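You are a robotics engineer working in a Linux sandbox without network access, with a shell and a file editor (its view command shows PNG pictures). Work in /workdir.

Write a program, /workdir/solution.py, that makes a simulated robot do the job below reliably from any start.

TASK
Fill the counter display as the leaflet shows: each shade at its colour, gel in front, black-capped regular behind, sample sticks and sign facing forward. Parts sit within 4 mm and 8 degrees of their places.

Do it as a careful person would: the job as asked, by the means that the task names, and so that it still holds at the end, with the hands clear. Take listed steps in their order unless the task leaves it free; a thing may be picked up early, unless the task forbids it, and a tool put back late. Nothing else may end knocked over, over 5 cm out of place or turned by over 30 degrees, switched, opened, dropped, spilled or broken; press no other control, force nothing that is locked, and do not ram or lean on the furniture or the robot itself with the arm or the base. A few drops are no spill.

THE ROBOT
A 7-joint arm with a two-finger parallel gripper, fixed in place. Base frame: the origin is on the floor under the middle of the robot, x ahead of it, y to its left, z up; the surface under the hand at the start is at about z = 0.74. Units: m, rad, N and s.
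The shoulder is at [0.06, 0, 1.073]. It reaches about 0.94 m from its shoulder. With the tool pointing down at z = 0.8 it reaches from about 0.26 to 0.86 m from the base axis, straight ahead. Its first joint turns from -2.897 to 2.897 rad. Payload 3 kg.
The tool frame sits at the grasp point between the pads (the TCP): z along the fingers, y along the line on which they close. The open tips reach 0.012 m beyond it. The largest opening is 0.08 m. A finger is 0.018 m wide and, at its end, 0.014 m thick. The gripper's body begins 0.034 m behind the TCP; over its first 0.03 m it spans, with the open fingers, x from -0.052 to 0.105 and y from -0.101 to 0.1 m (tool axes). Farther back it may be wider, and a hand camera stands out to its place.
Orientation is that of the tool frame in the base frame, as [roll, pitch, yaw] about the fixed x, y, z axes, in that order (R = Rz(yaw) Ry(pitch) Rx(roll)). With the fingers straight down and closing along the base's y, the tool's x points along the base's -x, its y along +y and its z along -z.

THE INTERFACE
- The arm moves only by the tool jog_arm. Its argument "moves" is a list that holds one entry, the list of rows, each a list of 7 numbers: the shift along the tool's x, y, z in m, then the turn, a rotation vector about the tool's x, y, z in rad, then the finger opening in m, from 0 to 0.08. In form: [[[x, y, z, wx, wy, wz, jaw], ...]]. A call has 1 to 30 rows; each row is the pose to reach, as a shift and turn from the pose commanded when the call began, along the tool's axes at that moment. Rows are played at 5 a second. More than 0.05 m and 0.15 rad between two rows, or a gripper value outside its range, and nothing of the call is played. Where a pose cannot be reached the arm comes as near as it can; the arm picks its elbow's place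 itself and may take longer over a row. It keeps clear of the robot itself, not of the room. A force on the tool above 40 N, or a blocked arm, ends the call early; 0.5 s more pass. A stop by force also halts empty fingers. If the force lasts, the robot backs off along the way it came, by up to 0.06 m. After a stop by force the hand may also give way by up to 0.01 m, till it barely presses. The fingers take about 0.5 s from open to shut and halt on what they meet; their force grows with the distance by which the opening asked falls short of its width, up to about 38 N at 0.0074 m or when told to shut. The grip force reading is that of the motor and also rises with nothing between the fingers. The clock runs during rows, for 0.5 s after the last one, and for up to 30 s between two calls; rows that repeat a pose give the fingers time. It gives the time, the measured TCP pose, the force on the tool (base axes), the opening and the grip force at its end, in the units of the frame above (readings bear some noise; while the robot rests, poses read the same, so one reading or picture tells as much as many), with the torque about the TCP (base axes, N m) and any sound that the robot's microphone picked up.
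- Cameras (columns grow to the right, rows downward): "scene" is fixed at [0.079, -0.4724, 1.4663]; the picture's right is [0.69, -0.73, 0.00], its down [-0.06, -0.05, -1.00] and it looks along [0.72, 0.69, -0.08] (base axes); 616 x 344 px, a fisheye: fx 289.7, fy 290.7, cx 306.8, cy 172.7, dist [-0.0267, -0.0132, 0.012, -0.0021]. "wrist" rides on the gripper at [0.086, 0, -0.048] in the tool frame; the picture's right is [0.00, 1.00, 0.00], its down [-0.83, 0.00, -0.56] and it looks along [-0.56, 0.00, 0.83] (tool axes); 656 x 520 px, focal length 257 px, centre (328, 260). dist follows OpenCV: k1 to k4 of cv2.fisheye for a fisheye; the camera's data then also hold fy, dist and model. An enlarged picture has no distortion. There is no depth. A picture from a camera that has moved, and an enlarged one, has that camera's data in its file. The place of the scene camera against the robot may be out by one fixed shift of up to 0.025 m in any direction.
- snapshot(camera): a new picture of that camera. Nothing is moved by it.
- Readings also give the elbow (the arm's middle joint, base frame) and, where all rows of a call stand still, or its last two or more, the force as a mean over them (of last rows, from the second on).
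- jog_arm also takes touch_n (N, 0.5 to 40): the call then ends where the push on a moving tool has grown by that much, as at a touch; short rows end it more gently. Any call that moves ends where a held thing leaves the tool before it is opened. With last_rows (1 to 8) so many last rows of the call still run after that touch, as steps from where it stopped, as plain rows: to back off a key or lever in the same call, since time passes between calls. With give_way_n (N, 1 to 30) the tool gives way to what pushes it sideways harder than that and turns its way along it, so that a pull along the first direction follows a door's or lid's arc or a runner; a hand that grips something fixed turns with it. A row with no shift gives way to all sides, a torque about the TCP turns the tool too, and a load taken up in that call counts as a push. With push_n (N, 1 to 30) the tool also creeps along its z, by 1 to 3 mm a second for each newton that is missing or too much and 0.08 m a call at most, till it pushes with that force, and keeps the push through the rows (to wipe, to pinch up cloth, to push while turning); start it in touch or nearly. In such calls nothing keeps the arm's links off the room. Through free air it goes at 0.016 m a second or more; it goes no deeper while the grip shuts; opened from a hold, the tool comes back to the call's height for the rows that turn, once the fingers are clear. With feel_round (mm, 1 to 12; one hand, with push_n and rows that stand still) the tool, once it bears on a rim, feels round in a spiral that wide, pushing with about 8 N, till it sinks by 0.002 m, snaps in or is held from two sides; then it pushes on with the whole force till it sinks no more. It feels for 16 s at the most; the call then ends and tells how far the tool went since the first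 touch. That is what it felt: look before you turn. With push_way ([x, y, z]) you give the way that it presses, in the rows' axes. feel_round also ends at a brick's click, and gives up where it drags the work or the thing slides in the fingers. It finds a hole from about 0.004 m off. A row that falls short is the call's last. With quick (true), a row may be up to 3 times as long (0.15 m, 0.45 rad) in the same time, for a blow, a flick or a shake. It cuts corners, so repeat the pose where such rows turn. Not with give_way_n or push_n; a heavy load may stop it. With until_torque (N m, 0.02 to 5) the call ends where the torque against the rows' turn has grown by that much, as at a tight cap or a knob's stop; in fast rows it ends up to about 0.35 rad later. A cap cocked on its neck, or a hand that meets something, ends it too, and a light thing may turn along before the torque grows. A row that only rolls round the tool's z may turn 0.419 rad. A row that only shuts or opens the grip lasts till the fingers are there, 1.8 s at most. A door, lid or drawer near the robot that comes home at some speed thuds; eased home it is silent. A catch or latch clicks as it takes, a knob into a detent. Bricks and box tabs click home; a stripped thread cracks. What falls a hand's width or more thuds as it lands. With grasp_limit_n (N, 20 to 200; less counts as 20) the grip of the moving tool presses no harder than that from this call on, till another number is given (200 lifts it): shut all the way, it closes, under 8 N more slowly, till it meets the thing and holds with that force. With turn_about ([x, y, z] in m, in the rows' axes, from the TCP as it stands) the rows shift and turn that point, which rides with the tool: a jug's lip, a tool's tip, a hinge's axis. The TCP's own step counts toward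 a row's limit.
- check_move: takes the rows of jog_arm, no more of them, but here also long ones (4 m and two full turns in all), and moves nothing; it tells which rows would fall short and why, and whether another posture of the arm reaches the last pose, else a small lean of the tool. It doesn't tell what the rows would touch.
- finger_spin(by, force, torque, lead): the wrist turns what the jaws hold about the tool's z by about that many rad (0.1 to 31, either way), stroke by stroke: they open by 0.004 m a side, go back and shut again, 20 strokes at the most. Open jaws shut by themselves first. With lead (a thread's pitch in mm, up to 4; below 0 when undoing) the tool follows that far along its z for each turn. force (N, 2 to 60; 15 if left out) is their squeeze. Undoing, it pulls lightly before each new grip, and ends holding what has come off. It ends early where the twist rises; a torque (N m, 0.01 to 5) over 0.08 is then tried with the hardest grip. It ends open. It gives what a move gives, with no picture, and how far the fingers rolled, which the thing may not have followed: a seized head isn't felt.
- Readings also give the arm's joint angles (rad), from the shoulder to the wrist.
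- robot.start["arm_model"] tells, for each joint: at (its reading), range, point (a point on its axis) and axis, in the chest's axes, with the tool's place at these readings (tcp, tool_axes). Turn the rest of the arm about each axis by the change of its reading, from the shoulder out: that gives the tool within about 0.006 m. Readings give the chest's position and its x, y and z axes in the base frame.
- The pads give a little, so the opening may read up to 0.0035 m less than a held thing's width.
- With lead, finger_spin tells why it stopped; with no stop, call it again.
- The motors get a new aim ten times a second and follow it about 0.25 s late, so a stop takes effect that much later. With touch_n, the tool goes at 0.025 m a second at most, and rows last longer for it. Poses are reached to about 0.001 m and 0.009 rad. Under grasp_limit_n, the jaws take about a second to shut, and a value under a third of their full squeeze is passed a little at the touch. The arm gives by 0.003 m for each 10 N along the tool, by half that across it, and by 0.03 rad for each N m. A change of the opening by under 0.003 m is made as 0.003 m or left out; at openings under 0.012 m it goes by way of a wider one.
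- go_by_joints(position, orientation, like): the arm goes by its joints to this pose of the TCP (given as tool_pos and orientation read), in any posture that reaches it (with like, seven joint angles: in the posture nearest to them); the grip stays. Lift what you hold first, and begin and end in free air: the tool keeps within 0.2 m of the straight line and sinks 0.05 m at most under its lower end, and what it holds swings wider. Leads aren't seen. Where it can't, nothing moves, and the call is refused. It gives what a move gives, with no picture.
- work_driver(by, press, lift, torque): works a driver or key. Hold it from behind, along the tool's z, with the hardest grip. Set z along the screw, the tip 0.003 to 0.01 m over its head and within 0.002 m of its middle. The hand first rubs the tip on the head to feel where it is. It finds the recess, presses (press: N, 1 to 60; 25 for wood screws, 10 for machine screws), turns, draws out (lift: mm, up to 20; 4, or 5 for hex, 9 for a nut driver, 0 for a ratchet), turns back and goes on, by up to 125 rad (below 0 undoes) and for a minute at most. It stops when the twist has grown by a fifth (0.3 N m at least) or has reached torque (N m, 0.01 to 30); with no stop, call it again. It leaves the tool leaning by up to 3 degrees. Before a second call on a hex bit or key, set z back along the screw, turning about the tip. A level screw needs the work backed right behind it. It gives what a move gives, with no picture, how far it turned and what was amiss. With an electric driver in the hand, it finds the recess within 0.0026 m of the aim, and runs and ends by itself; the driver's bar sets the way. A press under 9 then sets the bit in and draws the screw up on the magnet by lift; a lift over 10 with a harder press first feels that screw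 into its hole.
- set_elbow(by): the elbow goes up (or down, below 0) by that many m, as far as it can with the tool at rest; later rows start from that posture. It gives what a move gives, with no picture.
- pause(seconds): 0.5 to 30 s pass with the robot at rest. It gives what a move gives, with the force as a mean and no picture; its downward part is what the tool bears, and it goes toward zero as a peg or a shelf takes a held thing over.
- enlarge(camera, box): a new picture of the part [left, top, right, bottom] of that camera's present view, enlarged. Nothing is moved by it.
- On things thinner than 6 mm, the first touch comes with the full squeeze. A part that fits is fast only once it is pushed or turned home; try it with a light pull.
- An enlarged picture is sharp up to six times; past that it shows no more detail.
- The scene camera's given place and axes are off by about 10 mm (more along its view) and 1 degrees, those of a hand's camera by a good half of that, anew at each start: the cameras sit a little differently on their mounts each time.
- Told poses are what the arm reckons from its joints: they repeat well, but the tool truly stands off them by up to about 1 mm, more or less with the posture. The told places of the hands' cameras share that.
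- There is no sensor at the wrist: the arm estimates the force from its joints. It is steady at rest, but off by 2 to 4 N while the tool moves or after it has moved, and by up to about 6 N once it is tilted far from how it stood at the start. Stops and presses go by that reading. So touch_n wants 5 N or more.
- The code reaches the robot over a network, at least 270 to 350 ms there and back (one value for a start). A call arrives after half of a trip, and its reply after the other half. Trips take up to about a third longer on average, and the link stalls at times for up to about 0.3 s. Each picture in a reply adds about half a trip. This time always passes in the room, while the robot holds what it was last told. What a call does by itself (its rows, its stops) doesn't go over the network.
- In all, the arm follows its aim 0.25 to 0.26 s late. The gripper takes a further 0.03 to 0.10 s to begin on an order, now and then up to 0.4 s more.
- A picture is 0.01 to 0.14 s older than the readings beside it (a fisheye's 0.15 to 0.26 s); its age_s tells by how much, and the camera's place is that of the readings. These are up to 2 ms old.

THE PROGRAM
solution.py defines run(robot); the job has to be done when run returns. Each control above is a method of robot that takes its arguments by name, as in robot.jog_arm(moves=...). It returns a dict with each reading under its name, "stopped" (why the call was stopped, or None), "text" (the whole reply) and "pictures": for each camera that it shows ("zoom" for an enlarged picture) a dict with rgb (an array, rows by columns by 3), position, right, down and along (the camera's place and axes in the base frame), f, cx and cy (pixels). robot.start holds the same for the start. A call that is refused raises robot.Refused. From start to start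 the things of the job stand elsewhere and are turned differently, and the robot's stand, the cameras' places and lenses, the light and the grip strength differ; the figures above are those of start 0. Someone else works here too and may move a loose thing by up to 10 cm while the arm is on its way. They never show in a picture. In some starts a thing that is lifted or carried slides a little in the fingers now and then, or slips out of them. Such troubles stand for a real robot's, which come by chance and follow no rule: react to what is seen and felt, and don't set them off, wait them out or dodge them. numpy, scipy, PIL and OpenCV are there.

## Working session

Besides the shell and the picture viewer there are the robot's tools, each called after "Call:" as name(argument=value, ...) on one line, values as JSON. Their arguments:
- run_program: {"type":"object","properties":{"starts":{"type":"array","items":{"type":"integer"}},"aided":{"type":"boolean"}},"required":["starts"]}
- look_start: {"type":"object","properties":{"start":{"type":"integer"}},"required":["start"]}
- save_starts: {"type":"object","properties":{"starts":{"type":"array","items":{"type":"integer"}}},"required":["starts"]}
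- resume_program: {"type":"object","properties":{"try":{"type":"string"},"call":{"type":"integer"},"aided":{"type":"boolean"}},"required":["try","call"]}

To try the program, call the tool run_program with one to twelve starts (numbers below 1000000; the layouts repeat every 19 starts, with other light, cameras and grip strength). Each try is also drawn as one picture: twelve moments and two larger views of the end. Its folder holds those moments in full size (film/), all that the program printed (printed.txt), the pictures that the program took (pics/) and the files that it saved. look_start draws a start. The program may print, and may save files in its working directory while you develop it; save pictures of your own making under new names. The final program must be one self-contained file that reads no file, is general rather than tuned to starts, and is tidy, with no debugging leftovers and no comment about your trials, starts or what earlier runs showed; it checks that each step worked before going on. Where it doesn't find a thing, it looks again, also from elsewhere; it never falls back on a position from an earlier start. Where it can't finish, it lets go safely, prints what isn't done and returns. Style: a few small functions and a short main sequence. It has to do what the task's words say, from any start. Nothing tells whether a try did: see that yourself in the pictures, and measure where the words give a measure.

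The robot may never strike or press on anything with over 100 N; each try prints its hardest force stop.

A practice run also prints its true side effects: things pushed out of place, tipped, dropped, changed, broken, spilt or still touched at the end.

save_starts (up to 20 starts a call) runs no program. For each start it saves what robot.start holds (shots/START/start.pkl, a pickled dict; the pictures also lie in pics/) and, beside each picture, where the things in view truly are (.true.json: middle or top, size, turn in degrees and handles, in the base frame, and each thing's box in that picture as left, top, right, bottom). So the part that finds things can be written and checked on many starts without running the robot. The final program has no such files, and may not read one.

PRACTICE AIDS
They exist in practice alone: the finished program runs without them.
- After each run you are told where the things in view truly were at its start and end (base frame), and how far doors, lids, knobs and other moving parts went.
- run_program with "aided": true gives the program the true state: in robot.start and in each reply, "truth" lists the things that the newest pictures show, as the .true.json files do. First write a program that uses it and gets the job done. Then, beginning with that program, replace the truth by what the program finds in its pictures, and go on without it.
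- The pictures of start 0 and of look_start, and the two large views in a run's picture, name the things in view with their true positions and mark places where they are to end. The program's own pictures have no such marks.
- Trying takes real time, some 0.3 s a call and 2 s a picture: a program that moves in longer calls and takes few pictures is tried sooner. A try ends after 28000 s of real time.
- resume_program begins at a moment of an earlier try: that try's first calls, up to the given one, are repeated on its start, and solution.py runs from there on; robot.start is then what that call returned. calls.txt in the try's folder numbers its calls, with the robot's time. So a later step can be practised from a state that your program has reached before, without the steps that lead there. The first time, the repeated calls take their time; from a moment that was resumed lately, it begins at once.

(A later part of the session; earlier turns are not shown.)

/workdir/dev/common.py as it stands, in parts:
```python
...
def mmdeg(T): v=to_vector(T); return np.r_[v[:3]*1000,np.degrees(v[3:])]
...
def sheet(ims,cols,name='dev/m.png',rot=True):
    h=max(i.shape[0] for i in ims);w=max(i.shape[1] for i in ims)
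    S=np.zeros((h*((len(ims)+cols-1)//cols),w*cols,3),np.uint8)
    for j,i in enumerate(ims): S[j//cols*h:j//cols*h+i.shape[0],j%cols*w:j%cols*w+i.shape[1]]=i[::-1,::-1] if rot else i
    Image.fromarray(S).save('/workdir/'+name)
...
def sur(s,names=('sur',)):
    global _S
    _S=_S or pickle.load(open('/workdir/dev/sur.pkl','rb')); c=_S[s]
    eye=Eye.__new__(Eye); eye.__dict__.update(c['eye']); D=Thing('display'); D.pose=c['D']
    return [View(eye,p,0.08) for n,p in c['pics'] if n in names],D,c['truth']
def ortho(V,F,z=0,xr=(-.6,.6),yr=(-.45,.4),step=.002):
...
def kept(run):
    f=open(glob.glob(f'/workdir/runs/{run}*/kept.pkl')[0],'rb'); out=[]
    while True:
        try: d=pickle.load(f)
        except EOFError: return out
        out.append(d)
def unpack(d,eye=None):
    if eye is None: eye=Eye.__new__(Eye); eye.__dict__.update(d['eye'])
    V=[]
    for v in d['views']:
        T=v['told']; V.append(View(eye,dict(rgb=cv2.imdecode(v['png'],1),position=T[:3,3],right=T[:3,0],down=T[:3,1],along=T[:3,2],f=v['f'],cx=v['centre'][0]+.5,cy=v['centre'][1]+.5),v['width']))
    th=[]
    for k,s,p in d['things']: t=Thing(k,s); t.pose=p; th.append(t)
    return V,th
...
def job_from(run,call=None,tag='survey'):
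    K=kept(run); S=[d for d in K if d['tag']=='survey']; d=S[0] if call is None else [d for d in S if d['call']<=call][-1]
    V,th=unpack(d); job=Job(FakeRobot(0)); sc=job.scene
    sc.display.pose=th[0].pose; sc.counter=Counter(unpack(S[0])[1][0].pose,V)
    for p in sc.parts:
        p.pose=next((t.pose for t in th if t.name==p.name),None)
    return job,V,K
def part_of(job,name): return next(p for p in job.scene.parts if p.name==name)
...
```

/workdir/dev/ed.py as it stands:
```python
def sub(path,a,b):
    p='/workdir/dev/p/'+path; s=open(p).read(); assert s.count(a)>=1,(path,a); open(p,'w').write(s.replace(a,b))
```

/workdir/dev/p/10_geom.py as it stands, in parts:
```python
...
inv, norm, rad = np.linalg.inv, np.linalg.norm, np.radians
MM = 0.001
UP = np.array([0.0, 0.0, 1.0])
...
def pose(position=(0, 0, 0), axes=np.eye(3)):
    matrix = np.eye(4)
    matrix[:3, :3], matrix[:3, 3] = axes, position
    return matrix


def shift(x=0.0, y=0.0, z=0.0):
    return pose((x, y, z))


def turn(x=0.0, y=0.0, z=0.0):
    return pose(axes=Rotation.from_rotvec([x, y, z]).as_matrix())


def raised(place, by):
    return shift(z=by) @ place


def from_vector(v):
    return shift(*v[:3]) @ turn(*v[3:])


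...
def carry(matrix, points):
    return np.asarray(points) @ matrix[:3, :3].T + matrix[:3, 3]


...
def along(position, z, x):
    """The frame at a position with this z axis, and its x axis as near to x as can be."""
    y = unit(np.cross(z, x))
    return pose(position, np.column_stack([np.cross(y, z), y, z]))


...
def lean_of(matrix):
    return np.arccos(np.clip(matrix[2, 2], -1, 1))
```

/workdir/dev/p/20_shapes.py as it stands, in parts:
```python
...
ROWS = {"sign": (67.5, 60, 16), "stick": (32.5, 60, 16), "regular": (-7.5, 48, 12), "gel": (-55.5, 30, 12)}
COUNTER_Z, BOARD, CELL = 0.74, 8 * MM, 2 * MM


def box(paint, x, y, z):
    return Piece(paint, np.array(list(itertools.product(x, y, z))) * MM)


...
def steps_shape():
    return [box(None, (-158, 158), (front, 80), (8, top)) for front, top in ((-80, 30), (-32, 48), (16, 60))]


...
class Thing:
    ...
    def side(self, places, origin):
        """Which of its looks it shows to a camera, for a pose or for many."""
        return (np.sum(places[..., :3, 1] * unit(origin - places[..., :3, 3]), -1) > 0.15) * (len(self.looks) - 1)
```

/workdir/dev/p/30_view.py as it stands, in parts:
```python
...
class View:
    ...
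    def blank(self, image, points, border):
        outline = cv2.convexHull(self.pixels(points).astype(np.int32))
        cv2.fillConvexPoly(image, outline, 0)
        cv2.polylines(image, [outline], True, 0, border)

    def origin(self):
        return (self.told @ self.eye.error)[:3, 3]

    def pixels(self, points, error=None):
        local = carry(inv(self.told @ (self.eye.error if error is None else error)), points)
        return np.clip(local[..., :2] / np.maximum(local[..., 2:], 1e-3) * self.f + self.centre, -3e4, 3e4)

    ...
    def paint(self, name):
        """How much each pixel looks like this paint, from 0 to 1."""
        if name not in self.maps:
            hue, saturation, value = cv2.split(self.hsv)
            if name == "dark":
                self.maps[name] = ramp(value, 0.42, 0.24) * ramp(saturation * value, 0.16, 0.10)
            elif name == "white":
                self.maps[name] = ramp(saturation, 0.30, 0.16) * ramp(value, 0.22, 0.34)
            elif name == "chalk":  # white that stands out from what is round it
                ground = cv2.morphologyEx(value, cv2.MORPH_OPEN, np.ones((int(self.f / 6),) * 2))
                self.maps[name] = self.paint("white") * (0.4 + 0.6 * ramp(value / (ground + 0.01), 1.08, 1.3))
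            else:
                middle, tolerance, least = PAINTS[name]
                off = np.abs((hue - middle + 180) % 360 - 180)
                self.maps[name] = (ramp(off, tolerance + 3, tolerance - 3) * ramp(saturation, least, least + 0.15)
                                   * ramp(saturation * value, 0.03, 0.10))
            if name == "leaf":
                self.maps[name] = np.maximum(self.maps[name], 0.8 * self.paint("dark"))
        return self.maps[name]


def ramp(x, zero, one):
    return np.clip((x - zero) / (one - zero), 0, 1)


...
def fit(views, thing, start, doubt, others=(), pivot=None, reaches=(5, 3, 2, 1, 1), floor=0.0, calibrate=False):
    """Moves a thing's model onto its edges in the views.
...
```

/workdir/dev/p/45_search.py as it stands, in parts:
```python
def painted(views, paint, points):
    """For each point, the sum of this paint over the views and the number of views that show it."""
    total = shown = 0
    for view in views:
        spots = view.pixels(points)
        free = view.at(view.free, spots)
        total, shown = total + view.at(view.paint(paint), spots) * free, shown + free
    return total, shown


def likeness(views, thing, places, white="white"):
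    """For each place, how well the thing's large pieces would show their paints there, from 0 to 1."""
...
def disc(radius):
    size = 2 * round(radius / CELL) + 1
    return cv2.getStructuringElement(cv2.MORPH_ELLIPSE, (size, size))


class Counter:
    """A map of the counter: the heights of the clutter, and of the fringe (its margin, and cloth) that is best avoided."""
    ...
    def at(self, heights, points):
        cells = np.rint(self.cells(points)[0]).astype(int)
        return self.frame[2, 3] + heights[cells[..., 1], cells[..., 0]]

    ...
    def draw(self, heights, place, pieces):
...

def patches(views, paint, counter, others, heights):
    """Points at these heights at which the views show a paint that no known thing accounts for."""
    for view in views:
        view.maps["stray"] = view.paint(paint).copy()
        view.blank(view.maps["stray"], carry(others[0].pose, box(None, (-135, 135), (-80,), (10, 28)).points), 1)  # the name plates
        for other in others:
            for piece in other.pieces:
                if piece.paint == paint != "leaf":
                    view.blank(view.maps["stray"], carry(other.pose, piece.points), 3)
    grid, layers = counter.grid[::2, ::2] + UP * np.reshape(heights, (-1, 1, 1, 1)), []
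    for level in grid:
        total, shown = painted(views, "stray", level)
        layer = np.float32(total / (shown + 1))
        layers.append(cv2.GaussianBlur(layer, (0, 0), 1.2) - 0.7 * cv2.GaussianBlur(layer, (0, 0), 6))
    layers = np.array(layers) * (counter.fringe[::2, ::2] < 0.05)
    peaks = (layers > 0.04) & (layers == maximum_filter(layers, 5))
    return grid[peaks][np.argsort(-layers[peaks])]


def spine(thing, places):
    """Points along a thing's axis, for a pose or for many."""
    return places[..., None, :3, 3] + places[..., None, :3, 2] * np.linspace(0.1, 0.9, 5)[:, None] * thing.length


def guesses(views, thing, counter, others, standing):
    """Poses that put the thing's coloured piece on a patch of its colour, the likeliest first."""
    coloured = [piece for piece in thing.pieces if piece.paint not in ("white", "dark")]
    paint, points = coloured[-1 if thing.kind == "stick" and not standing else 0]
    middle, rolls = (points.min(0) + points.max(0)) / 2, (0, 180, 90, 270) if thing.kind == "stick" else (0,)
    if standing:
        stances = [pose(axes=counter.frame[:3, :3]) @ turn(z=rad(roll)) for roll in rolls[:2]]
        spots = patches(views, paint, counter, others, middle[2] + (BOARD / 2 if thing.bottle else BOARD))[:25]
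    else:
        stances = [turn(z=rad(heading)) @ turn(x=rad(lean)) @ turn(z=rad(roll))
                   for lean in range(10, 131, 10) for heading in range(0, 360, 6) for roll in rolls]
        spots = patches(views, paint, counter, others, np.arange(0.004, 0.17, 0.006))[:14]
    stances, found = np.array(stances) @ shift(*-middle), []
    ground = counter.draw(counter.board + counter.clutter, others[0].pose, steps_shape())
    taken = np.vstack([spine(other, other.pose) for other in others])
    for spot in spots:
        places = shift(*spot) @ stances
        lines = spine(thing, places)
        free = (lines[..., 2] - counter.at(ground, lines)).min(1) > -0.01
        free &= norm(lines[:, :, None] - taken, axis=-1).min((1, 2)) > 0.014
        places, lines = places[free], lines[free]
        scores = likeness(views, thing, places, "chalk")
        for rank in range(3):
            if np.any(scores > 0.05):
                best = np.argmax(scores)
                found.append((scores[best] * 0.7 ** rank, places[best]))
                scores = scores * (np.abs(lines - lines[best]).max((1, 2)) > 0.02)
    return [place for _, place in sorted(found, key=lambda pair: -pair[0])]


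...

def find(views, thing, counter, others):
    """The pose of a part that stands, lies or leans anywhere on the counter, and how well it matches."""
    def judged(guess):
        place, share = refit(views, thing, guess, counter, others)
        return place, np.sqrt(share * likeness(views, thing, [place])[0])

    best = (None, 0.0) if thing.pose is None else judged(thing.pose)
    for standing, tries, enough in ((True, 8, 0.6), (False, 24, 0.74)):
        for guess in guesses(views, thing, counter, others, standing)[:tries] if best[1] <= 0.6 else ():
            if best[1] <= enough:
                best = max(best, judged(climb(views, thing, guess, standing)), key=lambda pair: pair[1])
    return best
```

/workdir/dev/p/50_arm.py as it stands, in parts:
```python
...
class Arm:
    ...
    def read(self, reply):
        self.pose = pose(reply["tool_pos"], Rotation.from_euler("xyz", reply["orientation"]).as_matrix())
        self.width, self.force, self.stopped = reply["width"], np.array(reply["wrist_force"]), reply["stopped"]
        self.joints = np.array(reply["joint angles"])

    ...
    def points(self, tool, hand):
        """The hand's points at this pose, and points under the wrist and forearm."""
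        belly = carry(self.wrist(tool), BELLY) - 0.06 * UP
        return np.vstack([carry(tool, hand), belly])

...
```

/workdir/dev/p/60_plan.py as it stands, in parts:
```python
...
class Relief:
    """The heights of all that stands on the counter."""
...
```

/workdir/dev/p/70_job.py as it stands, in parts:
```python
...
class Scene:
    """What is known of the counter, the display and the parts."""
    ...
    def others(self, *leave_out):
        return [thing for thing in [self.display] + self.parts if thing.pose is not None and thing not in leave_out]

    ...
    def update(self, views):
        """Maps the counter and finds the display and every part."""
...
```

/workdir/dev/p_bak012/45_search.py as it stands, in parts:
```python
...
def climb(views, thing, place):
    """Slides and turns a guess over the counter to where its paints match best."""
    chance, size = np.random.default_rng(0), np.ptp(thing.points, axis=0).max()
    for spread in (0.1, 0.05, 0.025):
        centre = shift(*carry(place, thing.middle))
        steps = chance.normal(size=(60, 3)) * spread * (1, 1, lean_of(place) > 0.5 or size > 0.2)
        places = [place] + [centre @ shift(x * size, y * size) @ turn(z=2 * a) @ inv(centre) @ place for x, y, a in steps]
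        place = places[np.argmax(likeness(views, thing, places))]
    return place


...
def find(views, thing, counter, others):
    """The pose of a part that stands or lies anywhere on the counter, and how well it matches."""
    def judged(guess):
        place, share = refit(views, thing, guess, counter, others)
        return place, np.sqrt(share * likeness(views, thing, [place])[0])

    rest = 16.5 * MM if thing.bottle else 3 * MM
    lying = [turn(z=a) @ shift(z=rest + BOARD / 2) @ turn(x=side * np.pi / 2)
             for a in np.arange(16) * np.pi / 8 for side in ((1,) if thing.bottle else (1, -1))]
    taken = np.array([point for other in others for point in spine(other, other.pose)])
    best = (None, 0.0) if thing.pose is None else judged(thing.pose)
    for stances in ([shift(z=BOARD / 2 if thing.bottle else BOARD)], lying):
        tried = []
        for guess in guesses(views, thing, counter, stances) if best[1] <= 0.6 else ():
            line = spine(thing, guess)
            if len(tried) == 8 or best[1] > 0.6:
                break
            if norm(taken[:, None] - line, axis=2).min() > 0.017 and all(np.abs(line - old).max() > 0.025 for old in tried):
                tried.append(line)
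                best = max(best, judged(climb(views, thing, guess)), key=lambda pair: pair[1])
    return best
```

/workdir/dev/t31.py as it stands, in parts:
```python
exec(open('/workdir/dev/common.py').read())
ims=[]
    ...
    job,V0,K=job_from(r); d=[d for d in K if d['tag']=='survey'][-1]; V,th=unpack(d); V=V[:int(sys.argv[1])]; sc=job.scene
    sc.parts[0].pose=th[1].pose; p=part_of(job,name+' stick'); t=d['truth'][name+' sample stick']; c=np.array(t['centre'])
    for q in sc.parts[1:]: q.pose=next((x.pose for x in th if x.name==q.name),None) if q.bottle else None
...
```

```bash
cd /workdir/dev; cat > /tmp/e6.py <<'E'
exec(open('/workdir/dev/ed.py').read())
s=open('p/45_search.py').read()
a=s.index('def guesses'); b=s.index('def find(')
s=s[:a]+'''def stances(thing, counter, standing):
    """Families of poses, each with its likelihood, that have the thing's coloured piece at the origin."""
    coloured = [piece.points for look in thing.looks for piece in look if piece.paint not in ("white", "dark")]
    anchors = [shift(*(points.min(0) + points.max(0)) / -2) for points in coloured]
    if standing:
        return [(np.array([pose(axes=counter.frame[:3, :3]) @ turn(z=np.pi * k) @ anchors[0]]), 1) for k in range(len(thing.looks))]
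    leans = np.array([turn(z=rad(heading)) @ turn(x=rad(lean)) for lean in range(10, 131, 10) for heading in range(0, 360, 6)])
    if thing.kind != "stick":
        return [(leans @ anchors[0], 1)]
    return [(leans @ anchors[2], 1)] + [(leans @ turn(z=rad(roll)) @ anchors[1], odds) for roll, odds in ((180, 1), (90, 0.6), (270, 0.6))]


def guesses(views, thing, counter, others, standing):
    """Poses in free space that put the thing's coloured piece on a patch of its colour, the likeliest first."""
    families, found = stances(thing, counter, standing), []
    heights = BOARD / (1 + thing.bottle) - families[0][0][0, 2, 3] if standing else np.arange(0.004, 0.17, 0.006)
    spots = patches(views, thing.shade or "leaf", counter, others, heights)[:25 if standing else 12]
    ground = counter.draw(counter.board + counter.clutter, others[0].pose, steps_shape())
    taken = np.vstack([spine(other, other.pose) for other in others])
    for spot, (family, odds) in itertools.product(spots, families):
        places = shift(*spot) @ family
        lines = spine(thing, places)
        free = (lines[..., 2] - counter.at(ground, lines)).min(1) > -0.01
        free &= norm(lines[:, :, None] - taken, axis=-1).min((1, 2)) > 0.014
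        places, lines = places[free], lines[free]
        scores = likeness(views, thing, places, "chalk")
        for rank in range(3):
            if np.any(scores > 0.05):
                best = np.argmax(scores)
                found.append((scores[best] * odds * 0.7 ** rank, places[best]))
                scores = scores * (np.abs(lines - lines[best]).max((1, 2)) > 0.02)
    return [place for _, place in sorted(found, key=lambda pair: -pair[0])]


def level_frame(place, at=0.0):
    """The frame, this far along a leaning part, with z along it, x level and y downward."""
    return along(carry(place, UP * at), place[:3, 2], np.cross(place[:3, 2], UP))


def pivot_of(thing, place):
    return shift(*carry(place, thing.middle)) if lean_of(place) < STANDS else level_frame(place, thing.length / 2)


def climb(views, thing, place):
    """Shifts and turns a guess to where its paints match best."""
    chance, size, several = np.random.default_rng(0), np.ptp(thing.points, axis=0).max(), len(views) > 1
    freedom = ((size, size, 0, 0, 0, 2 * (thing.kind == "sign")) if lean_of(place) < STANDS
               else (size, size * several, size, 2 * several, 2, 0))
    for spread in (0.1, 0.07, 0.05, 0.035, 0.025):
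        pivot = pivot_of(thing, place)
        steps = chance.normal(size=(120, 6)) * spread * freedom
        places = [place] + [pivot @ from_vector(step) @ inv(pivot) @ place for step in steps]
        place = places[np.argmax(likeness(views, thing, places, "chalk"))]
    return place


def refit(views, thing, place, counter, others):
    """Fits a part that rests near this place; gives its pose and the share of its outline that was seen."""
    floor, hidden = counter.floor(place[:3, 3]), 0.0
    if lean_of(place) >= STANDS:
        doubt = (8, 3, 8, 5, 8, 2)
    elif np.all(np.abs((inv(others[0].pose) @ place)[:2, 3]) < (0.158, 0.08)):  # in the display
        doubt, hidden = (2, 2, 3, 2, 2, 0.3), place[2, 3] + ROWS[thing.kind][2] * MM
    elif thing.bottle:
        place, doubt = raised(place, floor - place[2, 3]), (8, 8, 0.3, 0.2, 0.2, 0.1)
    else:  # in a rack
        place, hidden = raised(place, floor - place[2, 3]), floor + 0.02
        doubt = (8, 8, 0.3, 2, 2, 4 if thing.kind == "sign" else 0.3)
    return fit(views, thing, place, doubt, others, pivot=pivot_of(thing, place),
               reaches=(10, 6, 3, 2, 1.5, 1) if doubt[0] > 2 else (6, 4, 2, 1.5, 1), floor=hidden)


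'''+s[b:]
s=s.replace('climb(views, thing, guess, standing)','climb(views, thing, guess)')
open('p/45_search.py','w').write(s)
sub('20_shapes.py','COUNTER_Z, BOARD, CELL = 0.74, 8 * MM, 2 * MM\n','COUNTER_Z, BOARD, CELL = 0.74, 8 * MM, 2 * MM\nSTANDS = rad(8)  # the lean up to which a part stands by itself or in a hole\n')
E
python /tmp/e6.py
(python t30.py 10 013_start26 013_start29 > /tmp/a.txt &  python t30.py 10 013_start31 013_start34 > /tmp/b.txt; wait; cat /tmp/a.txt /tmp/b.txt)
```

```text
start26 pink stick      0.91  7.6s   2.8 mm tilt  99 vs 98 up -0.99
start26 orange stick    0.69 15.5s   2.0 mm tilt  12 vs 14 up 0.21
start26 yellow stick    0.83  0.5s   0.7 mm tilt   2 vs 3 up -0.03
start26 green stick     0.87  7.5s   2.3 mm tilt 113 vs 112 up -0.92
start26 blue stick      0.78  9.4s   2.3 mm tilt  90 vs 90 up -1.00
start26 purple stick    0.71  0.5s  up -0.04
start26 orange regular  0.71  0.5s   0.9 mm tilt   0 vs 0 
start26 blue regular    0.73 13.8s   2.6 mm tilt 111 vs 106 
start26 green gel       0.86  6.1s   1.3 mm tilt  88 vs 88 
start29 pink stick      0.76  8.0s   2.2 mm tilt  14 vs 13 up 0.24
start29 orange stick    0.86  5.5s   1.4 mm tilt 114 vs 113 up -0.91
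start29 yellow stick    0.85  7.6s   1.7 mm tilt  90 vs 90 up 1.00
start29 green stick     0.64  0.5s   2.4 mm tilt   1 vs 3 up -0.02
start29 blue stick      0.73 14.7s   1.9 mm tilt  95 vs 94 up -1.00
start29 purple stick    0.89 10.8s   1.6 mm tilt 112 vs 112 up -0.93
start29 orange regular  0.79  3.1s   1.8 mm tilt 127 vs 126 
start29 blue regular    0.54 13.9s   1.4 mm tilt   0 vs 0 
start29 yellow gel      0.83  6.5s   1.3 mm tilt  92 vs 92 
start31 pink stick      0.83  6.1s   2.5 mm tilt  94 vs 95 up -1.00
start31 orange stick    0.59 14.9s  22.5 mm tilt 112 vs 90 up -0.92
start31 yellow stick    0.83  8.8s   3.3 mm tilt 107 vs 107 up -0.95
start31 green stick     0.84  6.7s   2.2 mm tilt 113 vs 112 up -0.92
start31 blue stick      0.84 10.9s   2.3 mm tilt  90 vs 90 up 0.00
start31 purple stick    0.96  6.6s  up 1.00
start31 orange regular  0.83  4.1s   1.4 mm tilt  99 vs 98 
start31 pink gel        0.84  4.2s   1.2 mm tilt  62 vs 63 
start31 green gel       0.84  6.1s   1.2 mm tilt  90 vs 90 
start34 pink stick      0.65 14.5s  18.3 mm tilt  63 vs 90 up -0.89
start34 orange stick    0.91  5.6s   2.7 mm tilt  96 vs 95 up 0.99
start34 yellow stick    0.81  7.6s   2.9 mm tilt  88 vs 88 up -1.00
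start34 green stick     0.48 15.2s 589.8 mm tilt  84 vs 90 up -0.99
start34 blue stick      0.69  0.5s   2.3 mm tilt   1 vs 4 up -0.02
start34 purple stick    0.73 15.6s  up -0.99
start34 orange regular  0.76  4.0s   3.4 mm tilt 100 vs 99 
start34 blue regular    0.47 13.7s  43.5 mm tilt 115 vs 65 
start34 yellow gel      0.66  0.5s   2.3 mm tilt   0 vs 0 
```

```bash
cd /workdir/dev; cat > /tmp/e7.py <<'E'
exec(open('/workdir/dev/ed.py').read())
sub('45_search.py','''    taken = np.vstack([spine(other, other.pose) for other in others])
''','''    props = cv2.dilate(Relief(counter, others).heights, disc(0.008))
    taken = np.vstack([spine(other, other.pose) for other in others])
''')
sub('45_search.py','''        scores = likeness(views, thing, places, "chalk")
        for rank''','''        gaps = np.maximum(lines[..., 2] - counter.at(props, lines) - (0.018 if thing.bottle else 0.006), 0)
        floating = 0 if standing else gaps[:, :3].min(1) + gaps[:, 2:].min(1)  # both halves must rest on something
        scores = likeness(views, thing, places, "chalk") * np.exp(-floating / 0.02)
        for rank''')
E
python /tmp/e7.py
(python t30.py 10 013_start26 013_start29 > /tmp/a.txt &  python t30.py 10 013_start31 013_start34 > /tmp/b.txt; wait; cat /tmp/a.txt /tmp/b.txt) | awk '$4<0.72 || $6>4'; echo; (python t30.py 5 013_start26 013_start29 > /tmp/a.txt &  python t30.py 5 013_start31 013_start34 > /tmp/b.txt; wait; cat /tmp/a.txt /tmp/b.txt) | awk '$4<0.72 || $6>4'
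```

```text
start26 orange stick    0.69 15.1s   2.0 mm tilt  12 vs 14 up 0.21
start26 blue stick      0.63 15.9s   4.6 mm tilt  80 vs 90 up -0.99
start26 purple stick    0.71  0.5s  up -0.04
start26 orange regular  0.71  0.5s   0.9 mm tilt   0 vs 0 
start29 green stick     0.64  0.5s   2.4 mm tilt   1 vs 3 up -0.02
start29 blue regular    0.54 12.6s   1.4 mm tilt   0 vs 0 
start31 orange stick    0.59 14.5s  22.5 mm tilt 112 vs 90 up -0.92
start31 purple stick    0.96  5.9s  up 1.00
start34 pink stick      0.65 14.7s  18.3 mm tilt  63 vs 90 up -0.89
start34 green stick     0.45 14.8s  85.4 mm tilt 127 vs 90 up -0.80
start34 blue stick      0.69  0.5s   2.3 mm tilt   1 vs 4 up -0.02
start34 purple stick    0.73 14.8s  up -0.99
start34 blue regular    0.47 11.2s  43.5 mm tilt 115 vs 65 
start34 yellow gel      0.66  0.5s   2.3 mm tilt   0 vs 0 

start26 purple stick    0.64  8.2s  up -0.09
start26 orange regular  0.70  0.2s   0.8 mm tilt   0 vs 0 
start29 yellow stick    0.54  7.1s 363.2 mm tilt 126 vs 90 up -0.80
start29 green stick     0.60  0.2s   2.1 mm tilt   1 vs 3 up -0.01
start29 blue regular    0.54  5.6s   1.2 mm tilt   0 vs 0 
start31 purple stick    0.93  3.4s  up 1.00
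start34 pink stick      0.73  6.5s  14.3 mm tilt  70 vs 90 up -0.94
start34 green stick     0.45  7.4s  85.1 mm tilt 130 vs 90 up -0.77
start34 purple stick    0.76  3.8s  up -0.98
start34 orange regular  0.66  2.5s   5.1 mm tilt  89 vs 99 
start34 blue regular    0.53  5.9s   9.9 mm tilt  59 vs 65 
start34 yellow gel      0.63  0.3s   2.4 mm tilt   0 vs 0 
```

```bash
cd /workdir/dev; cat > t32.py <<'E'
exec(open('/workdir/dev/common.py').read())
ims=[]
for a in sys.argv[2:]:
    r,name=a.split(':')
    job,V0,K=job_from(r); d=[d for d in K if d['tag']=='survey'][-1]; V,th=unpack(d); V=V[:int(sys.argv[1])]; sc=job.scene
    sc.parts[0].pose=th[1].pose; p=part_of(job,name+' stick'); t=d['truth'][name+' sample stick']; c=np.array(t['centre'])
    for q in sc.parts[1:]: q.pose=next((x.pose for x in th if x.name==q.name),None) if q.bottle else None
    cnt=Counter(sc.counter.frame,V); others=sc.others(p)
    cands=[shift(*c)@turn(z=rad(t['yaw'])+k)@turn(x=s*rad(t['tilt']))@shift(0,1*MM,-0.05) for k in (0,np.pi) for s in (1,-1)]
    P=cands[np.argmax(likeness(V,p,cands))]; P,share=refit(V,p,P,cnt,others)
    top=carry(P,(0,0,.095)); S=patches(V,name,cnt,others,np.arange(0.004,0.17,0.006))[:12]
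    print(a,'like %.2f share %.2f'%(likeness(V,p,[P])[0],share),[(k,((s-top)*1000).round()) for k,s in enumerate(S) if norm(s-top)<0.05])
    for k,g in enumerate(guesses(V,p,cnt,others,False)[:40]):
        if norm(carry(g,p.middle)-c)<0.03:
            g2=climb(V,p,g); g3,sh=refit(V,p,g2,cnt,others)
            print('  ',k,*['%s %.2f'%(mmdeg(inv(P@shift(z=.095))@x@shift(z=.095)).round(),likeness(V,p,[x],'chalk')[0]) for x in (g,g2,g3)],'%.2f'%sh)
E
python t32.py 10 013_start34:pink 013_start34:green 013_start31:orange 013_start26:blue | tr -s ' '
```

```text
013_start34:pink like 0.89 share 0.93 [(0, array([-1., 0., -3.]))]
 0 [ 0. -2. 1. 0. 3. 0.] 0.72 [ 0. -1. -0. -24. 6. 2.] 0.84 [ 0. 1. -1. -27. 4. 3.] 0.85 0.47
 6 [ 1. -4. 8. -14. 0. -179.] 0.41 [ -2. -1. 10. -10. 1. -180.] 0.47 [ 1. -0. 7. -15. -3. -179.] 0.38 0.21
 14 [ 3. -3. 8. -7. 7. -90.] 0.43 [ -4. -0. 5. -2. -2. -90.] 0.53 [ -3. 1. -0. -1. 1. -90.] 0.47 0.30
 18 [-2. -3. 8. -2. -3. 90.] 0.56 [ 1. -0. -1. -4. 1. 90.] 0.89 [ 3. -2. -1. -3. 1. 90.] 0.87 0.45
 21 [ -1. -5. 7. 15. 16. -178.] 0.32 [ 2. -8. 7. -12. 5. -178.] 0.44 [ 6. -10. 7. -18. 7. -177.] 0.37 0.17
 29 [ 1. -3. 8. 8. -7. -90.] 0.35 [ -4. -2. 7. 2. 1. -90.] 0.54 [ -5. -2. 6. 4. 3. -90.] 0.48 0.29
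 33 [ 3. -5. 7. 41. -15. 172.] 0.23 [ 4. -5. 9. 44. -22. 170.] 0.37 [ 5. -4. 10. 45. -21. 170.] 0.33 0.20
013_start34:green like 0.78 share 0.91 [(1, array([ 1., -1., 1.]))]
013_start31:orange like 0.91 share 0.75 [(0, array([ 1., 1., -2.]))]
 0 [ -2. -1. 0. 20. -16. 3.] 0.81 [ 0. 1. -2. 21. -16. 3.] 0.87 [ -1. -1. 0. 23. -14. 4.] 0.83 0.45
 3 [-2. -1. -0. 0. -5. -0.] 0.79 [-1. 0. -1. 3. -8. -0.] 0.83 [-1. -1. -0. 5. -8. 0.] 0.79 0.40
 5 [ -2. -5. 6. 36. 11. -83.] 0.63 [ -3. -5. -2. 42. 6. -84.] 0.88 [ -4. -4. -3. 43. 5. -83.] 0.86 0.29
 11 [ -0. -2. 7. -1. 1. -90.] 0.65 [ -1. -2. -2. 7. 4. -90.] 0.90 [ -3. -1. -0. 8. 3. -91.] 0.88 0.31
 23 [ -3. -7. 5. 25. 46. -168.] 0.22 [ -7. -18. 8. 36. 87. -151.] 0.41 [ -6. -13. 4. 36. 87. -151.] 0.37 0.18
 27 [ -5. -5. 5. 16. -32. 90.] 0.31 [ -5. -8. 8. 22. -38. 90.] 0.37 [ -3. -11. 10. 24. -37. 90.] 0.27 0.20
 32 [ -2. -4. 7. 2. -1. 180.] 0.21 [ -4. -3. 9. -19. -13. 178.] 0.31 [ -1. -1. 9. -15. -10. 179.] 0.26 0.23
013_start26:blue like 0.75 share 0.90 [(2, array([-1., -0., -2.]))]
 3 [-0. -1. 0. 0. 3. -0.] 0.64 [ 1. 1. -7. -13. 5. 1.] 0.72 [ 0. 1. 0. -10. 2. 1.] 0.69 0.66
 22 [ -1. -1. 1. 30. -15. 3.] 0.60 [-0. -2. -1. 13. -2. 5.] 0.77 [-0. -2. -0. 9. -2. 6.] 0.74 0.60
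 35 [ 2. -2. 7. -2. 3. -90.] 0.48 [ -4. -4. -1. 8. 5. -91.] 0.81 [ -3. -4. -2. 4. 8. -91.] 0.72 0.34
```

```bash
cd /workdir/dev; cat > /tmp/e8.py <<'E'
exec(open('/workdir/dev/ed.py').read())
sub('45_search.py','for spot, (family, odds) in itertools.product(spots, families):','for (k, spot), (family, odds) in itertools.product(enumerate(spots), families):')
sub('45_search.py','scores[best] * odds * 0.7 ** rank','scores[best] * odds * 0.8 ** rank * (1 if standing else 0.9 ** k)')
sub('45_search.py','((True, 8, 0.6), (False, 24, 0.74))','((True, 8, 0.6), (False, 40, 0.76))')
sub('45_search.py','judged(climb(views, thing, guess))','judged(climb(views, thing, guess) if standing or thing.bottle else guess)')
sub('45_search.py','np.abs(lines - lines[best]).max((1, 2)) > 0.02)','np.abs(lines - lines[best]).max((1, 2)) > 0.014)')
E
python /tmp/e8.py
(python t30.py 10 013_start26 013_start29 > /tmp/a.txt &  python t30.py 10 013_start31 013_start34 > /tmp/b.txt; wait; cat /tmp/a.txt /tmp/b.txt) | awk '$4<0.72 || $6>4'; echo; (python t30.py 5 013_start26 013_start29 > /tmp/a.txt &  python t30.py 5 013_start31 013_start34 > /tmp/b.txt; wait; cat /tmp/a.txt /tmp/b.txt) | awk '$4<0.72 || $6>4'
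```

```text
start26 orange stick    0.70 17.4s   2.0 mm tilt  12 vs 14 up 0.21
start26 purple stick    0.71  0.5s  up -0.04
start26 orange regular  0.71  0.4s   0.9 mm tilt   0 vs 0 
start29 yellow stick    0.69 17.5s   6.3 mm tilt  81 vs 90 up 0.99
start29 green stick     0.64  0.5s   2.4 mm tilt   1 vs 3 up -0.02
start29 blue regular    0.54 12.8s   1.4 mm tilt   0 vs 0 
start31 purple stick    0.96  6.3s  up 1.00
start34 green stick     0.44 17.5s  85.5 mm tilt 129 vs 90 up -0.78
start34 blue stick      0.69  0.4s   2.3 mm tilt   1 vs 4 up -0.02
start34 purple stick    0.88  7.0s  up -1.00
start34 blue regular    0.51 11.5s  48.1 mm tilt 114 vs 65 
start34 yellow gel      0.66  0.5s   2.3 mm tilt   0 vs 0 

start26 purple stick    0.59 10.9s  up -0.02
start26 orange regular  0.70  0.3s   0.8 mm tilt   0 vs 0 
start29 yellow stick    0.61  9.4s 375.0 mm tilt 125 vs 90 up -0.82
start29 green stick     0.60  0.3s   2.1 mm tilt   1 vs 3 up -0.01
start29 blue regular    0.54  6.1s   1.2 mm tilt   0 vs 0 
start31 purple stick    0.94  4.1s  up 1.00
start34 green stick     0.47  9.5s  85.3 mm tilt 129 vs 90 up -0.78
start34 purple stick    0.91  3.9s  up -1.00
start34 orange regular  0.66  2.5s   7.2 mm tilt  88 vs 99 
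start34 blue regular    0.51  6.1s  10.0 mm tilt 100 vs 65 
start34 yellow gel      0.63  0.3s   2.4 mm tilt   0 vs 0 
```

```bash
cd /workdir/dev; cat >> t32.py <<'E'
    rel=Relief(cnt,others); L=spine(p,P); print(carry(inv(cnt.frame),L)*1000,(cnt.at(rel.heights,L)-.74)*1000,(cnt.at(cnt.clutter,L)-.74)*1000)
    sheet([ortho(V,cnt.frame,xr=(-.65,.65),yr=(-.45,.39)),cv2.applyColorMap(np.uint8(np.clip(rel.heights[::-1]*2000,0,255)),cv2.COLORMAP_JET)],2,rot=False)
E
python t32.py 10 013_start34:green | tr -s ' '
```

```text
013_start34:green like 0.78 share 0.91 [(1, array([ 1., -1., 1.]))]
 21 [ 2. 1. 8. -4. 3. -90.] 0.50 [ -0. 3. -1. -0. -0. -91.] 0.80 [ -0. 3. 0. 0. -1. -91.] 0.76 0.19
 31 [ -1. -1. 8. -12. 1. 179.] 0.27 [ 1. 2. 10. -4. 16. 178.] 0.33 [ 0. 0. 14. 1. 7. 179.] 0.19 0.31
[[ 33.51 -182.15 3.68]
 [ 42.89 -164.49 3.57]
 [ 52.28 -146.83 3.47]
 [ 61.66 -129.17 3.37]
 [ 71.05 -111.51 3.27]] [-0.18 -0.18 -0.18 -0.18 -0.18] [-0.18 -0.18 -0.18 -0.18 -0.18]
```

View /workdir/dev/m.png

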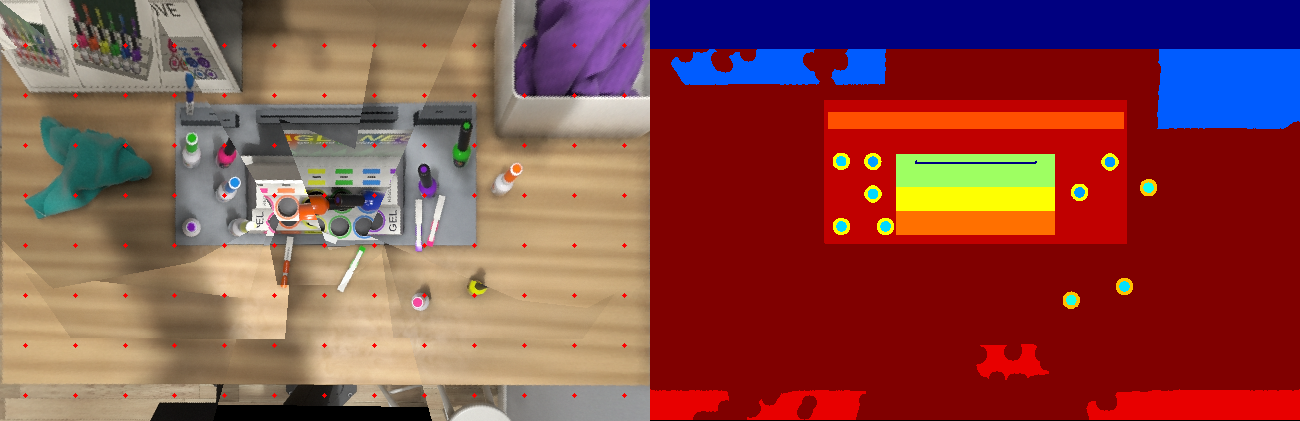

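```bash
cd /workdir/dev; cat > /tmp/e9.py <<'E'
exec(open('/workdir/dev/ed.py').read())
sub('30_view.py','''                ground = cv2.morphologyEx(value, cv2.MORPH_OPEN, np.ones((int(self.f / 6),) * 2))
                self.maps[name] = self.paint("white") * (0.4 + 0.6 * ramp(value / (ground + 0.01), 1.08, 1.3))''','''                ground = cv2.morphologyEx(self.rgb.min(2), cv2.MORPH_OPEN, np.ones((int(self.f / 6),) * 2))
                self.maps[name] = self.paint("white") * (0.3 + 0.7 * ramp(self.rgb.min(2) / (ground + 0.01), 1.1, 1.4))''')
E
python /tmp/e9.py
(python t30.py 10 013_start26 013_start29 > /tmp/a.txt &  python t30.py 10 013_start31 013_start34 > /tmp/b.txt; wait; cat /tmp/a.txt /tmp/b.txt) | awk '$4<0.72 || $6>4'; ls t*.py | tr '\n' ' '; head -30 t9.py t10.py 2>/dev/null | head -50
```

```text
start26 purple stick    0.71  0.4s  up -0.04
start26 orange regular  0.71  0.4s   0.9 mm tilt   0 vs 0 
start29 yellow stick    0.69 18.1s   6.3 mm tilt  81 vs 90 up 0.99
start29 green stick     0.64  0.5s   2.4 mm tilt   1 vs 3 up -0.02
start29 blue regular    0.54 12.6s   1.4 mm tilt   0 vs 0 
start31 purple stick    0.96  6.0s  up 1.00
start34 green stick     0.44 18.0s  85.5 mm tilt 129 vs 90 up -0.78
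start34 blue stick      0.69  0.5s   2.3 mm tilt   1 vs 4 up -0.02
start34 purple stick    0.88  6.9s  up -1.00
start34 blue regular    0.51 11.6s  48.1 mm tilt 114 vs 65 
start34 yellow gel      0.66  0.5s   2.3 mm tilt   0 vs 0 
t1.py t10.py t11.py t12.py t13.py t14.py t15.py t16.py t17.py t18.py t2.py t20.py t21.py t22.py t23.py t24.py t25.py t26.py t27.py t28.py t29.py t3.py t30.py t31.py t32.py t4.py t5.py t6.py t7.py t8.py t9.py truths.py ==> t9.py <==
exec(open('/workdir/dev/common.py').read())
# offline planning check
class R: pass
def note(*a): print(*a)
for s in map(int,sys.argv[1:]):
    V,D,T=sur(s); st=pickle.load(open(f'shots/{s}/start.pkl','rb')); r=R(); r.start=st
    J=Job(r); J.display=D; J.counter=C=Counter(D.pose,V)
    for t in J.parts[1:]:
        p,q=find(V,t,C,J.others(t)); t.pose=p if q>.45 else None
    J.parts[0].pose=D.pose@shift(0,.152,.008)
    J.arm.reaches=lambda *a:True
    print('==',s)
    for t in J.parts:
        t0=time.time()
        def show(part,grasp): 
            T=inv(D.pose)@part.pose@grasp.tool; print(part.name,f'{time.time()-t0:.1f}s',np.rint(mmdeg(T@inv(hand_at(np.eye(4),(0,0,0))))),end=' ')
        J.take=show; J.insert=lambda g:print(end='| ')
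        ch=J.choose
        def choose(*a):
            p=ch(*a); print(None if p is None else round(p.cost,1),end=' '); return p
        J.choose=choose; J.fill(t); J.choose=ch
        t.pose=J.seat(t)
    print()

==> t10.py <==
exec(open('/workdir/dev/common.py').read())
K=kept(sys.argv[1])
for d in K[:int(sys.argv[2])]:
    T={t['name']:t for t in d['truth']}
    s=[t for n,t in T.items() if 'sign' in n or 'header' in n]; D=T.get('stepped counter display')
    print(d['call'],d['tag'],D and (D['centre'],D['yaw']),[(t['centre'],t.get('yaw'),t.get('tilt')) for t in s])
print(s)
```

```bash
cd /workdir/dev; cat >> t32.py <<'E'
    fam=stances(p,cnt,False)[0][0]; pl=shift(*S[1])@fam; sc_=likeness(V,p,pl,'chalk'); e=np.abs(spine(p,pl)-L).max((1,2))
    for k in np.argsort(e)[:3]: print(e[k],sc_[k],p.side(pl[k],np.mean([v.origin() for v in V],0)))
    for k in np.argsort(-sc_)[:8]: print(e[k].round(3),sc_[k].round(2),np.degrees(lean_of(pl[k])).round(),end='|')
    for paint,pts in p.looks[1]:
        c=carry(P,pts.mean(0)[None]); print(paint,[round(float(v.at(v.paint('chalk' if paint=='white' else paint),v.pixels(c))[0]),1) for v in V if v.at(v.free,v.pixels(c))[0]])
E
python t32.py 10 013_start34:green | tr -s ' ' | tail -7
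```

```text
 [ 71.05 -111.51 3.27]] [-0.18 -0.18 -0.18 -0.18 -0.18] [-0.18 -0.18 -0.18 -0.18 -0.18]
0.002488689576701897 0.6993642129514258 1
0.005976004728501183 0.5713056698703931 1
0.009413127054916037 0.3826949069162782 1
0.124 0.75 40.0|0.113 0.75 60.0|0.121 0.74 40.0|0.126 0.73 40.0|0.135 0.73 130.0|0.128 0.73 40.0|0.131 0.72 40.0|0.131 0.72 40.0|white [1.0, 1.0, 1.0, 1.0, 1.0]
white [1.0, 1.0, 1.0, 1.0, 1.0]
green [1.0, 1.0, 1.0, 1.0, 1.0]
```

```bash
cd /workdir/dev; cat > /tmp/e10.py <<'E'
exec(open('/workdir/dev/ed.py').read())
s=open('p/30_view.py').read(); a=s.index('            elif name == "chalk"'); b=s.index('            else:\n                middle, tol')
open('p/30_view.py','w').write(s[:a]+s[b:])
s=open('p/45_search.py').read(); a=s.index('def patches'); b=s.index('    grid, layers = counter.grid[::2')
s=s[:a]+'''def map_strays(view, paint, others):
    """Adds two maps to a view: the paint where no known thing accounts for it, and white that stands out."""
    stray, least, display = view.paint(paint).copy(), view.rgb.min(2), others[0].pose
    ridges = ramp(least / (cv2.morphologyEx(least, cv2.MORPH_OPEN, np.ones((45, 45))) + 0.01), 1.1, 1.4) - 0.4
    for step in steps_shape():
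        view.blank(ridges, carry(display, step.points), 1)
    view.blank(stray, carry(display, box(None, (-135, 135), (-80,), (10, 28)).points), 1)  # the name plates
    for other in others:
        for piece in other.pieces:
            if piece.paint == paint != "leaf":
                view.blank(stray, carry(other.pose, piece.points), 3)
    view.maps.update(stray=stray, chalk=view.paint("white") * (0.58 + 0.7 * ridges))


def patches(views, counter, heights):
    """Points at these heights at which the views agree on a stray patch of paint, the clearest first."""
'''+s[b:]
s=s.replace('''    spots = patches(views, thing.shade or "leaf", counter, others, heights)[''','''    for view in views:
        map_strays(view, thing.shade or "leaf", others)
    spots = patches(views, counter, heights)[''')
s=s.replace('''place = places[np.argmax(likeness(views, thing, places, "chalk"))]''','''place = places[np.argmax(likeness(views, thing, places))]''')
open('p/45_search.py','w').write(s)
E
python /tmp/e10.py
(python t30.py 10 013_start26 013_start29 > /tmp/a.txt &  python t30.py 10 013_start31 013_start34 > /tmp/b.txt; wait; cat /tmp/a.txt /tmp/b.txt) | awk '$4<0.72 || $6>4'
cat > t33.py <<'E'
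exec(open('/workdir/dev/common.py').read())
# regression: first surveys
_find=find
def find(views,thing,counter,others):
    r=_find(views,thing,counter,others); M[thing.name]=r[1]; return r
for r in sys.argv[1:]:
    M={}; t0=time.time(); sc=Scene()
    if '_' in r:
        K=kept(r); d=[d for d in K if d['tag']=='survey'][0]; V,th=unpack(d); sc.display.pose=th[0].pose; ref={t.name:carry(t.pose,t.middle) for t in th}
    else:
        V,D,T=sur(int(r),('cal','sur')); sc.display.pose=D.pose
        ref={p.name:next((t['centre'] for n,t in T.items() if (n.startswith(p.shade+' '+{'stick':'sample'}.get(p.kind,p.kind)) if p.shade else 'sign' in n)),None) for p in sc.parts}
    sc.update(V); bad=[]
    for p in sc.parts:
        if p.pose is None: bad.append(p.name+' MISSING %.2f'%M[p.name])
        elif ref.get(p.name) is not None and norm(carry(p.pose,p.middle)-ref[p.name])>0.004: bad.append(p.name+' off %.0f %.2f'%(norm(carry(p.pose,p.middle)-ref[p.name])*1000,M[p.name]))
    print(r,'%.0fs'%(time.time()-t0),'min %.2f'%min(M.values()),bad,flush=True)
E
python t33.py 0 2 3 6 7 8 9 12 13 14 17 18 > /tmp/a.txt & python t33.py 011_start14 011_start9 012_start2{0,1,2,3,4,5} 013_start{26,29,31,34} > /tmp/b.txt; wait; cat /tmp/a.txt /tmp/b.txt
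```

```text
start26 orange stick    0.70 18.7s   2.0 mm tilt  12 vs 14 up 0.21
start26 purple stick    0.71  0.7s  up -0.04
start26 orange regular  0.71  0.6s   0.9 mm tilt   0 vs 0 
start29 pink stick      0.61 18.0s   6.1 mm tilt   8 vs 13 up 0.13
start29 yellow stick    0.69 18.4s   6.3 mm tilt  81 vs 90 up 0.99
start29 green stick     0.64  0.6s   2.4 mm tilt   1 vs 3 up -0.02
start29 blue regular    0.54 13.7s   1.4 mm tilt   0 vs 0 
start31 orange stick    0.50 18.4s  58.1 mm tilt  88 vs 90 up -1.00
start31 purple stick    0.96  6.7s  up 1.00
start34 blue stick      0.69  0.7s   2.3 mm tilt   1 vs 4 up -0.02
start34 purple stick    0.88  7.7s  up -1.00
start34 blue regular    0.51 13.1s  48.1 mm tilt 114 vs 65 
start34 yellow gel      0.66  0.7s   2.3 mm tilt   0 vs 0 
Still running in the background as job /tmp/bash_jobs.1000/318b1fd965c5 (pid 6079).
```

```bash
sleep 200; cat /tmp/a.txt /tmp/b.txt; cd /workdir/dev; cat > t34.py <<'E'
exec(open('/workdir/dev/common.py').read())
# rack slots
class Rk: kind='display'; side=lambda s,*a:0
for r in ['013_start26','013_start29','013_start31','013_start34']:
    K=kept(r); F=[d for d in K if d['tag']=='survey'][0]['things'][0][2]; V,th=unpack([d for d in K if d['tag']=='survey'][-1])
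    V+= [unpack(d)[0][0] for d in K if d['tag'] in('close','look')]
    for x,y,w,h in [(x,144.5,6.4,1.5) for x in (-271,-228,-185,185,228,271)]:
        t=Rk(); t.pieces=[box('dark',(-w,w),(-h,h),(0,))]; t.looks=[t.pieces]; P=F@shift(x*MM,y*MM,0.026)
        U=[v for v in V if v.f>400 and v.at(v.free,v.pixels(P[None,:3,3]))[0]]
        if U:
            p,s=fit(U,t,P,(2,2,0.1,.01,.01,.01),reaches=(2,2,1,1))
            if s>0.6: print(r[-2:],x,len(U),'%.2f'%s,mmdeg(inv(F)@p)[:3],end=' | ')
    print()
E
python t34.py
```

```text
0 16s min 0.60 []
2 46s min 0.58 ['yellow stick off 6 0.65', 'green gel off 5 0.65']
3 23s min 0.61 []
6 38s min 0.58 ['green gel off 9 0.59']
7 45s min 0.53 ['orange stick off 5 0.81', 'blue stick off 5 0.69', 'orange gel off 12 0.53', 'green gel off 4 0.67']
8 16s min 0.65 ['green regular off 6 0.81']
9 39s min 0.58 ['blue stick off 4 0.77', 'green gel off 5 0.62']
12 31s min 0.59 ['yellow regular off 6 0.67']
13 29s min 0.60 ['green regular off 5 0.68']
14 19s min 0.65 []
17 48s min 0.54 ['green gel off 5 0.68']
18 48s min 0.52 ['green regular off 4 0.78']
011_start14 18s min 0.66 []
011_start9 21s min 0.58 ['green gel off 4 0.58']
012_start20 23s min 0.58 []
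012_start21 15s min 0.62 []
012_start22 34s min 0.58 []
012_start23 21s min 0.54 ['purple regular off 6 0.76']
012_start24 10s min 0.61 []
012_start25 26s min 0.57 ['green gel off 8 0.57']
013_start26 36s min 0.57 ['orange gel off 8 0.67']
013_start29 20s min 0.55 []
013_start31 34s min 0.56 []
013_start34 16s min 0.60 []
26 -271 3 0.73 [-270.69  144.1    26.  ] | 26 -228 4 0.78 [-227.45  144.09   26.  ] | 
29 -271 4 0.63 [-270.77  144.13   26.  ] | 29 -228 5 0.84 [-227.96  144.02   25.99] | 29 -185 4 0.63 [-185.28  143.91   26.  ] | 29 185 3 0.67 [184.88 144.07  26.  ] | 29 228 4 0.83 [227.89 143.91  26.  ] | 29 271 2 0.63 [270.91 143.63  26.  ] | 
31 -271 3 0.77 [-270.81  144.1    26.  ] | 31 -228 3 0.81 [-228.02  144.4    26.  ] | 31 -185 2 0.65 [-184.94  144.18   26.  ] | 31 228 3 0.87 [228.   144.58  26.  ] | 
34 -228 4 0.71 [-228.05  144.08   25.99] | 34 228 3 0.80 [227.95 144.42  26.  ] | 
```

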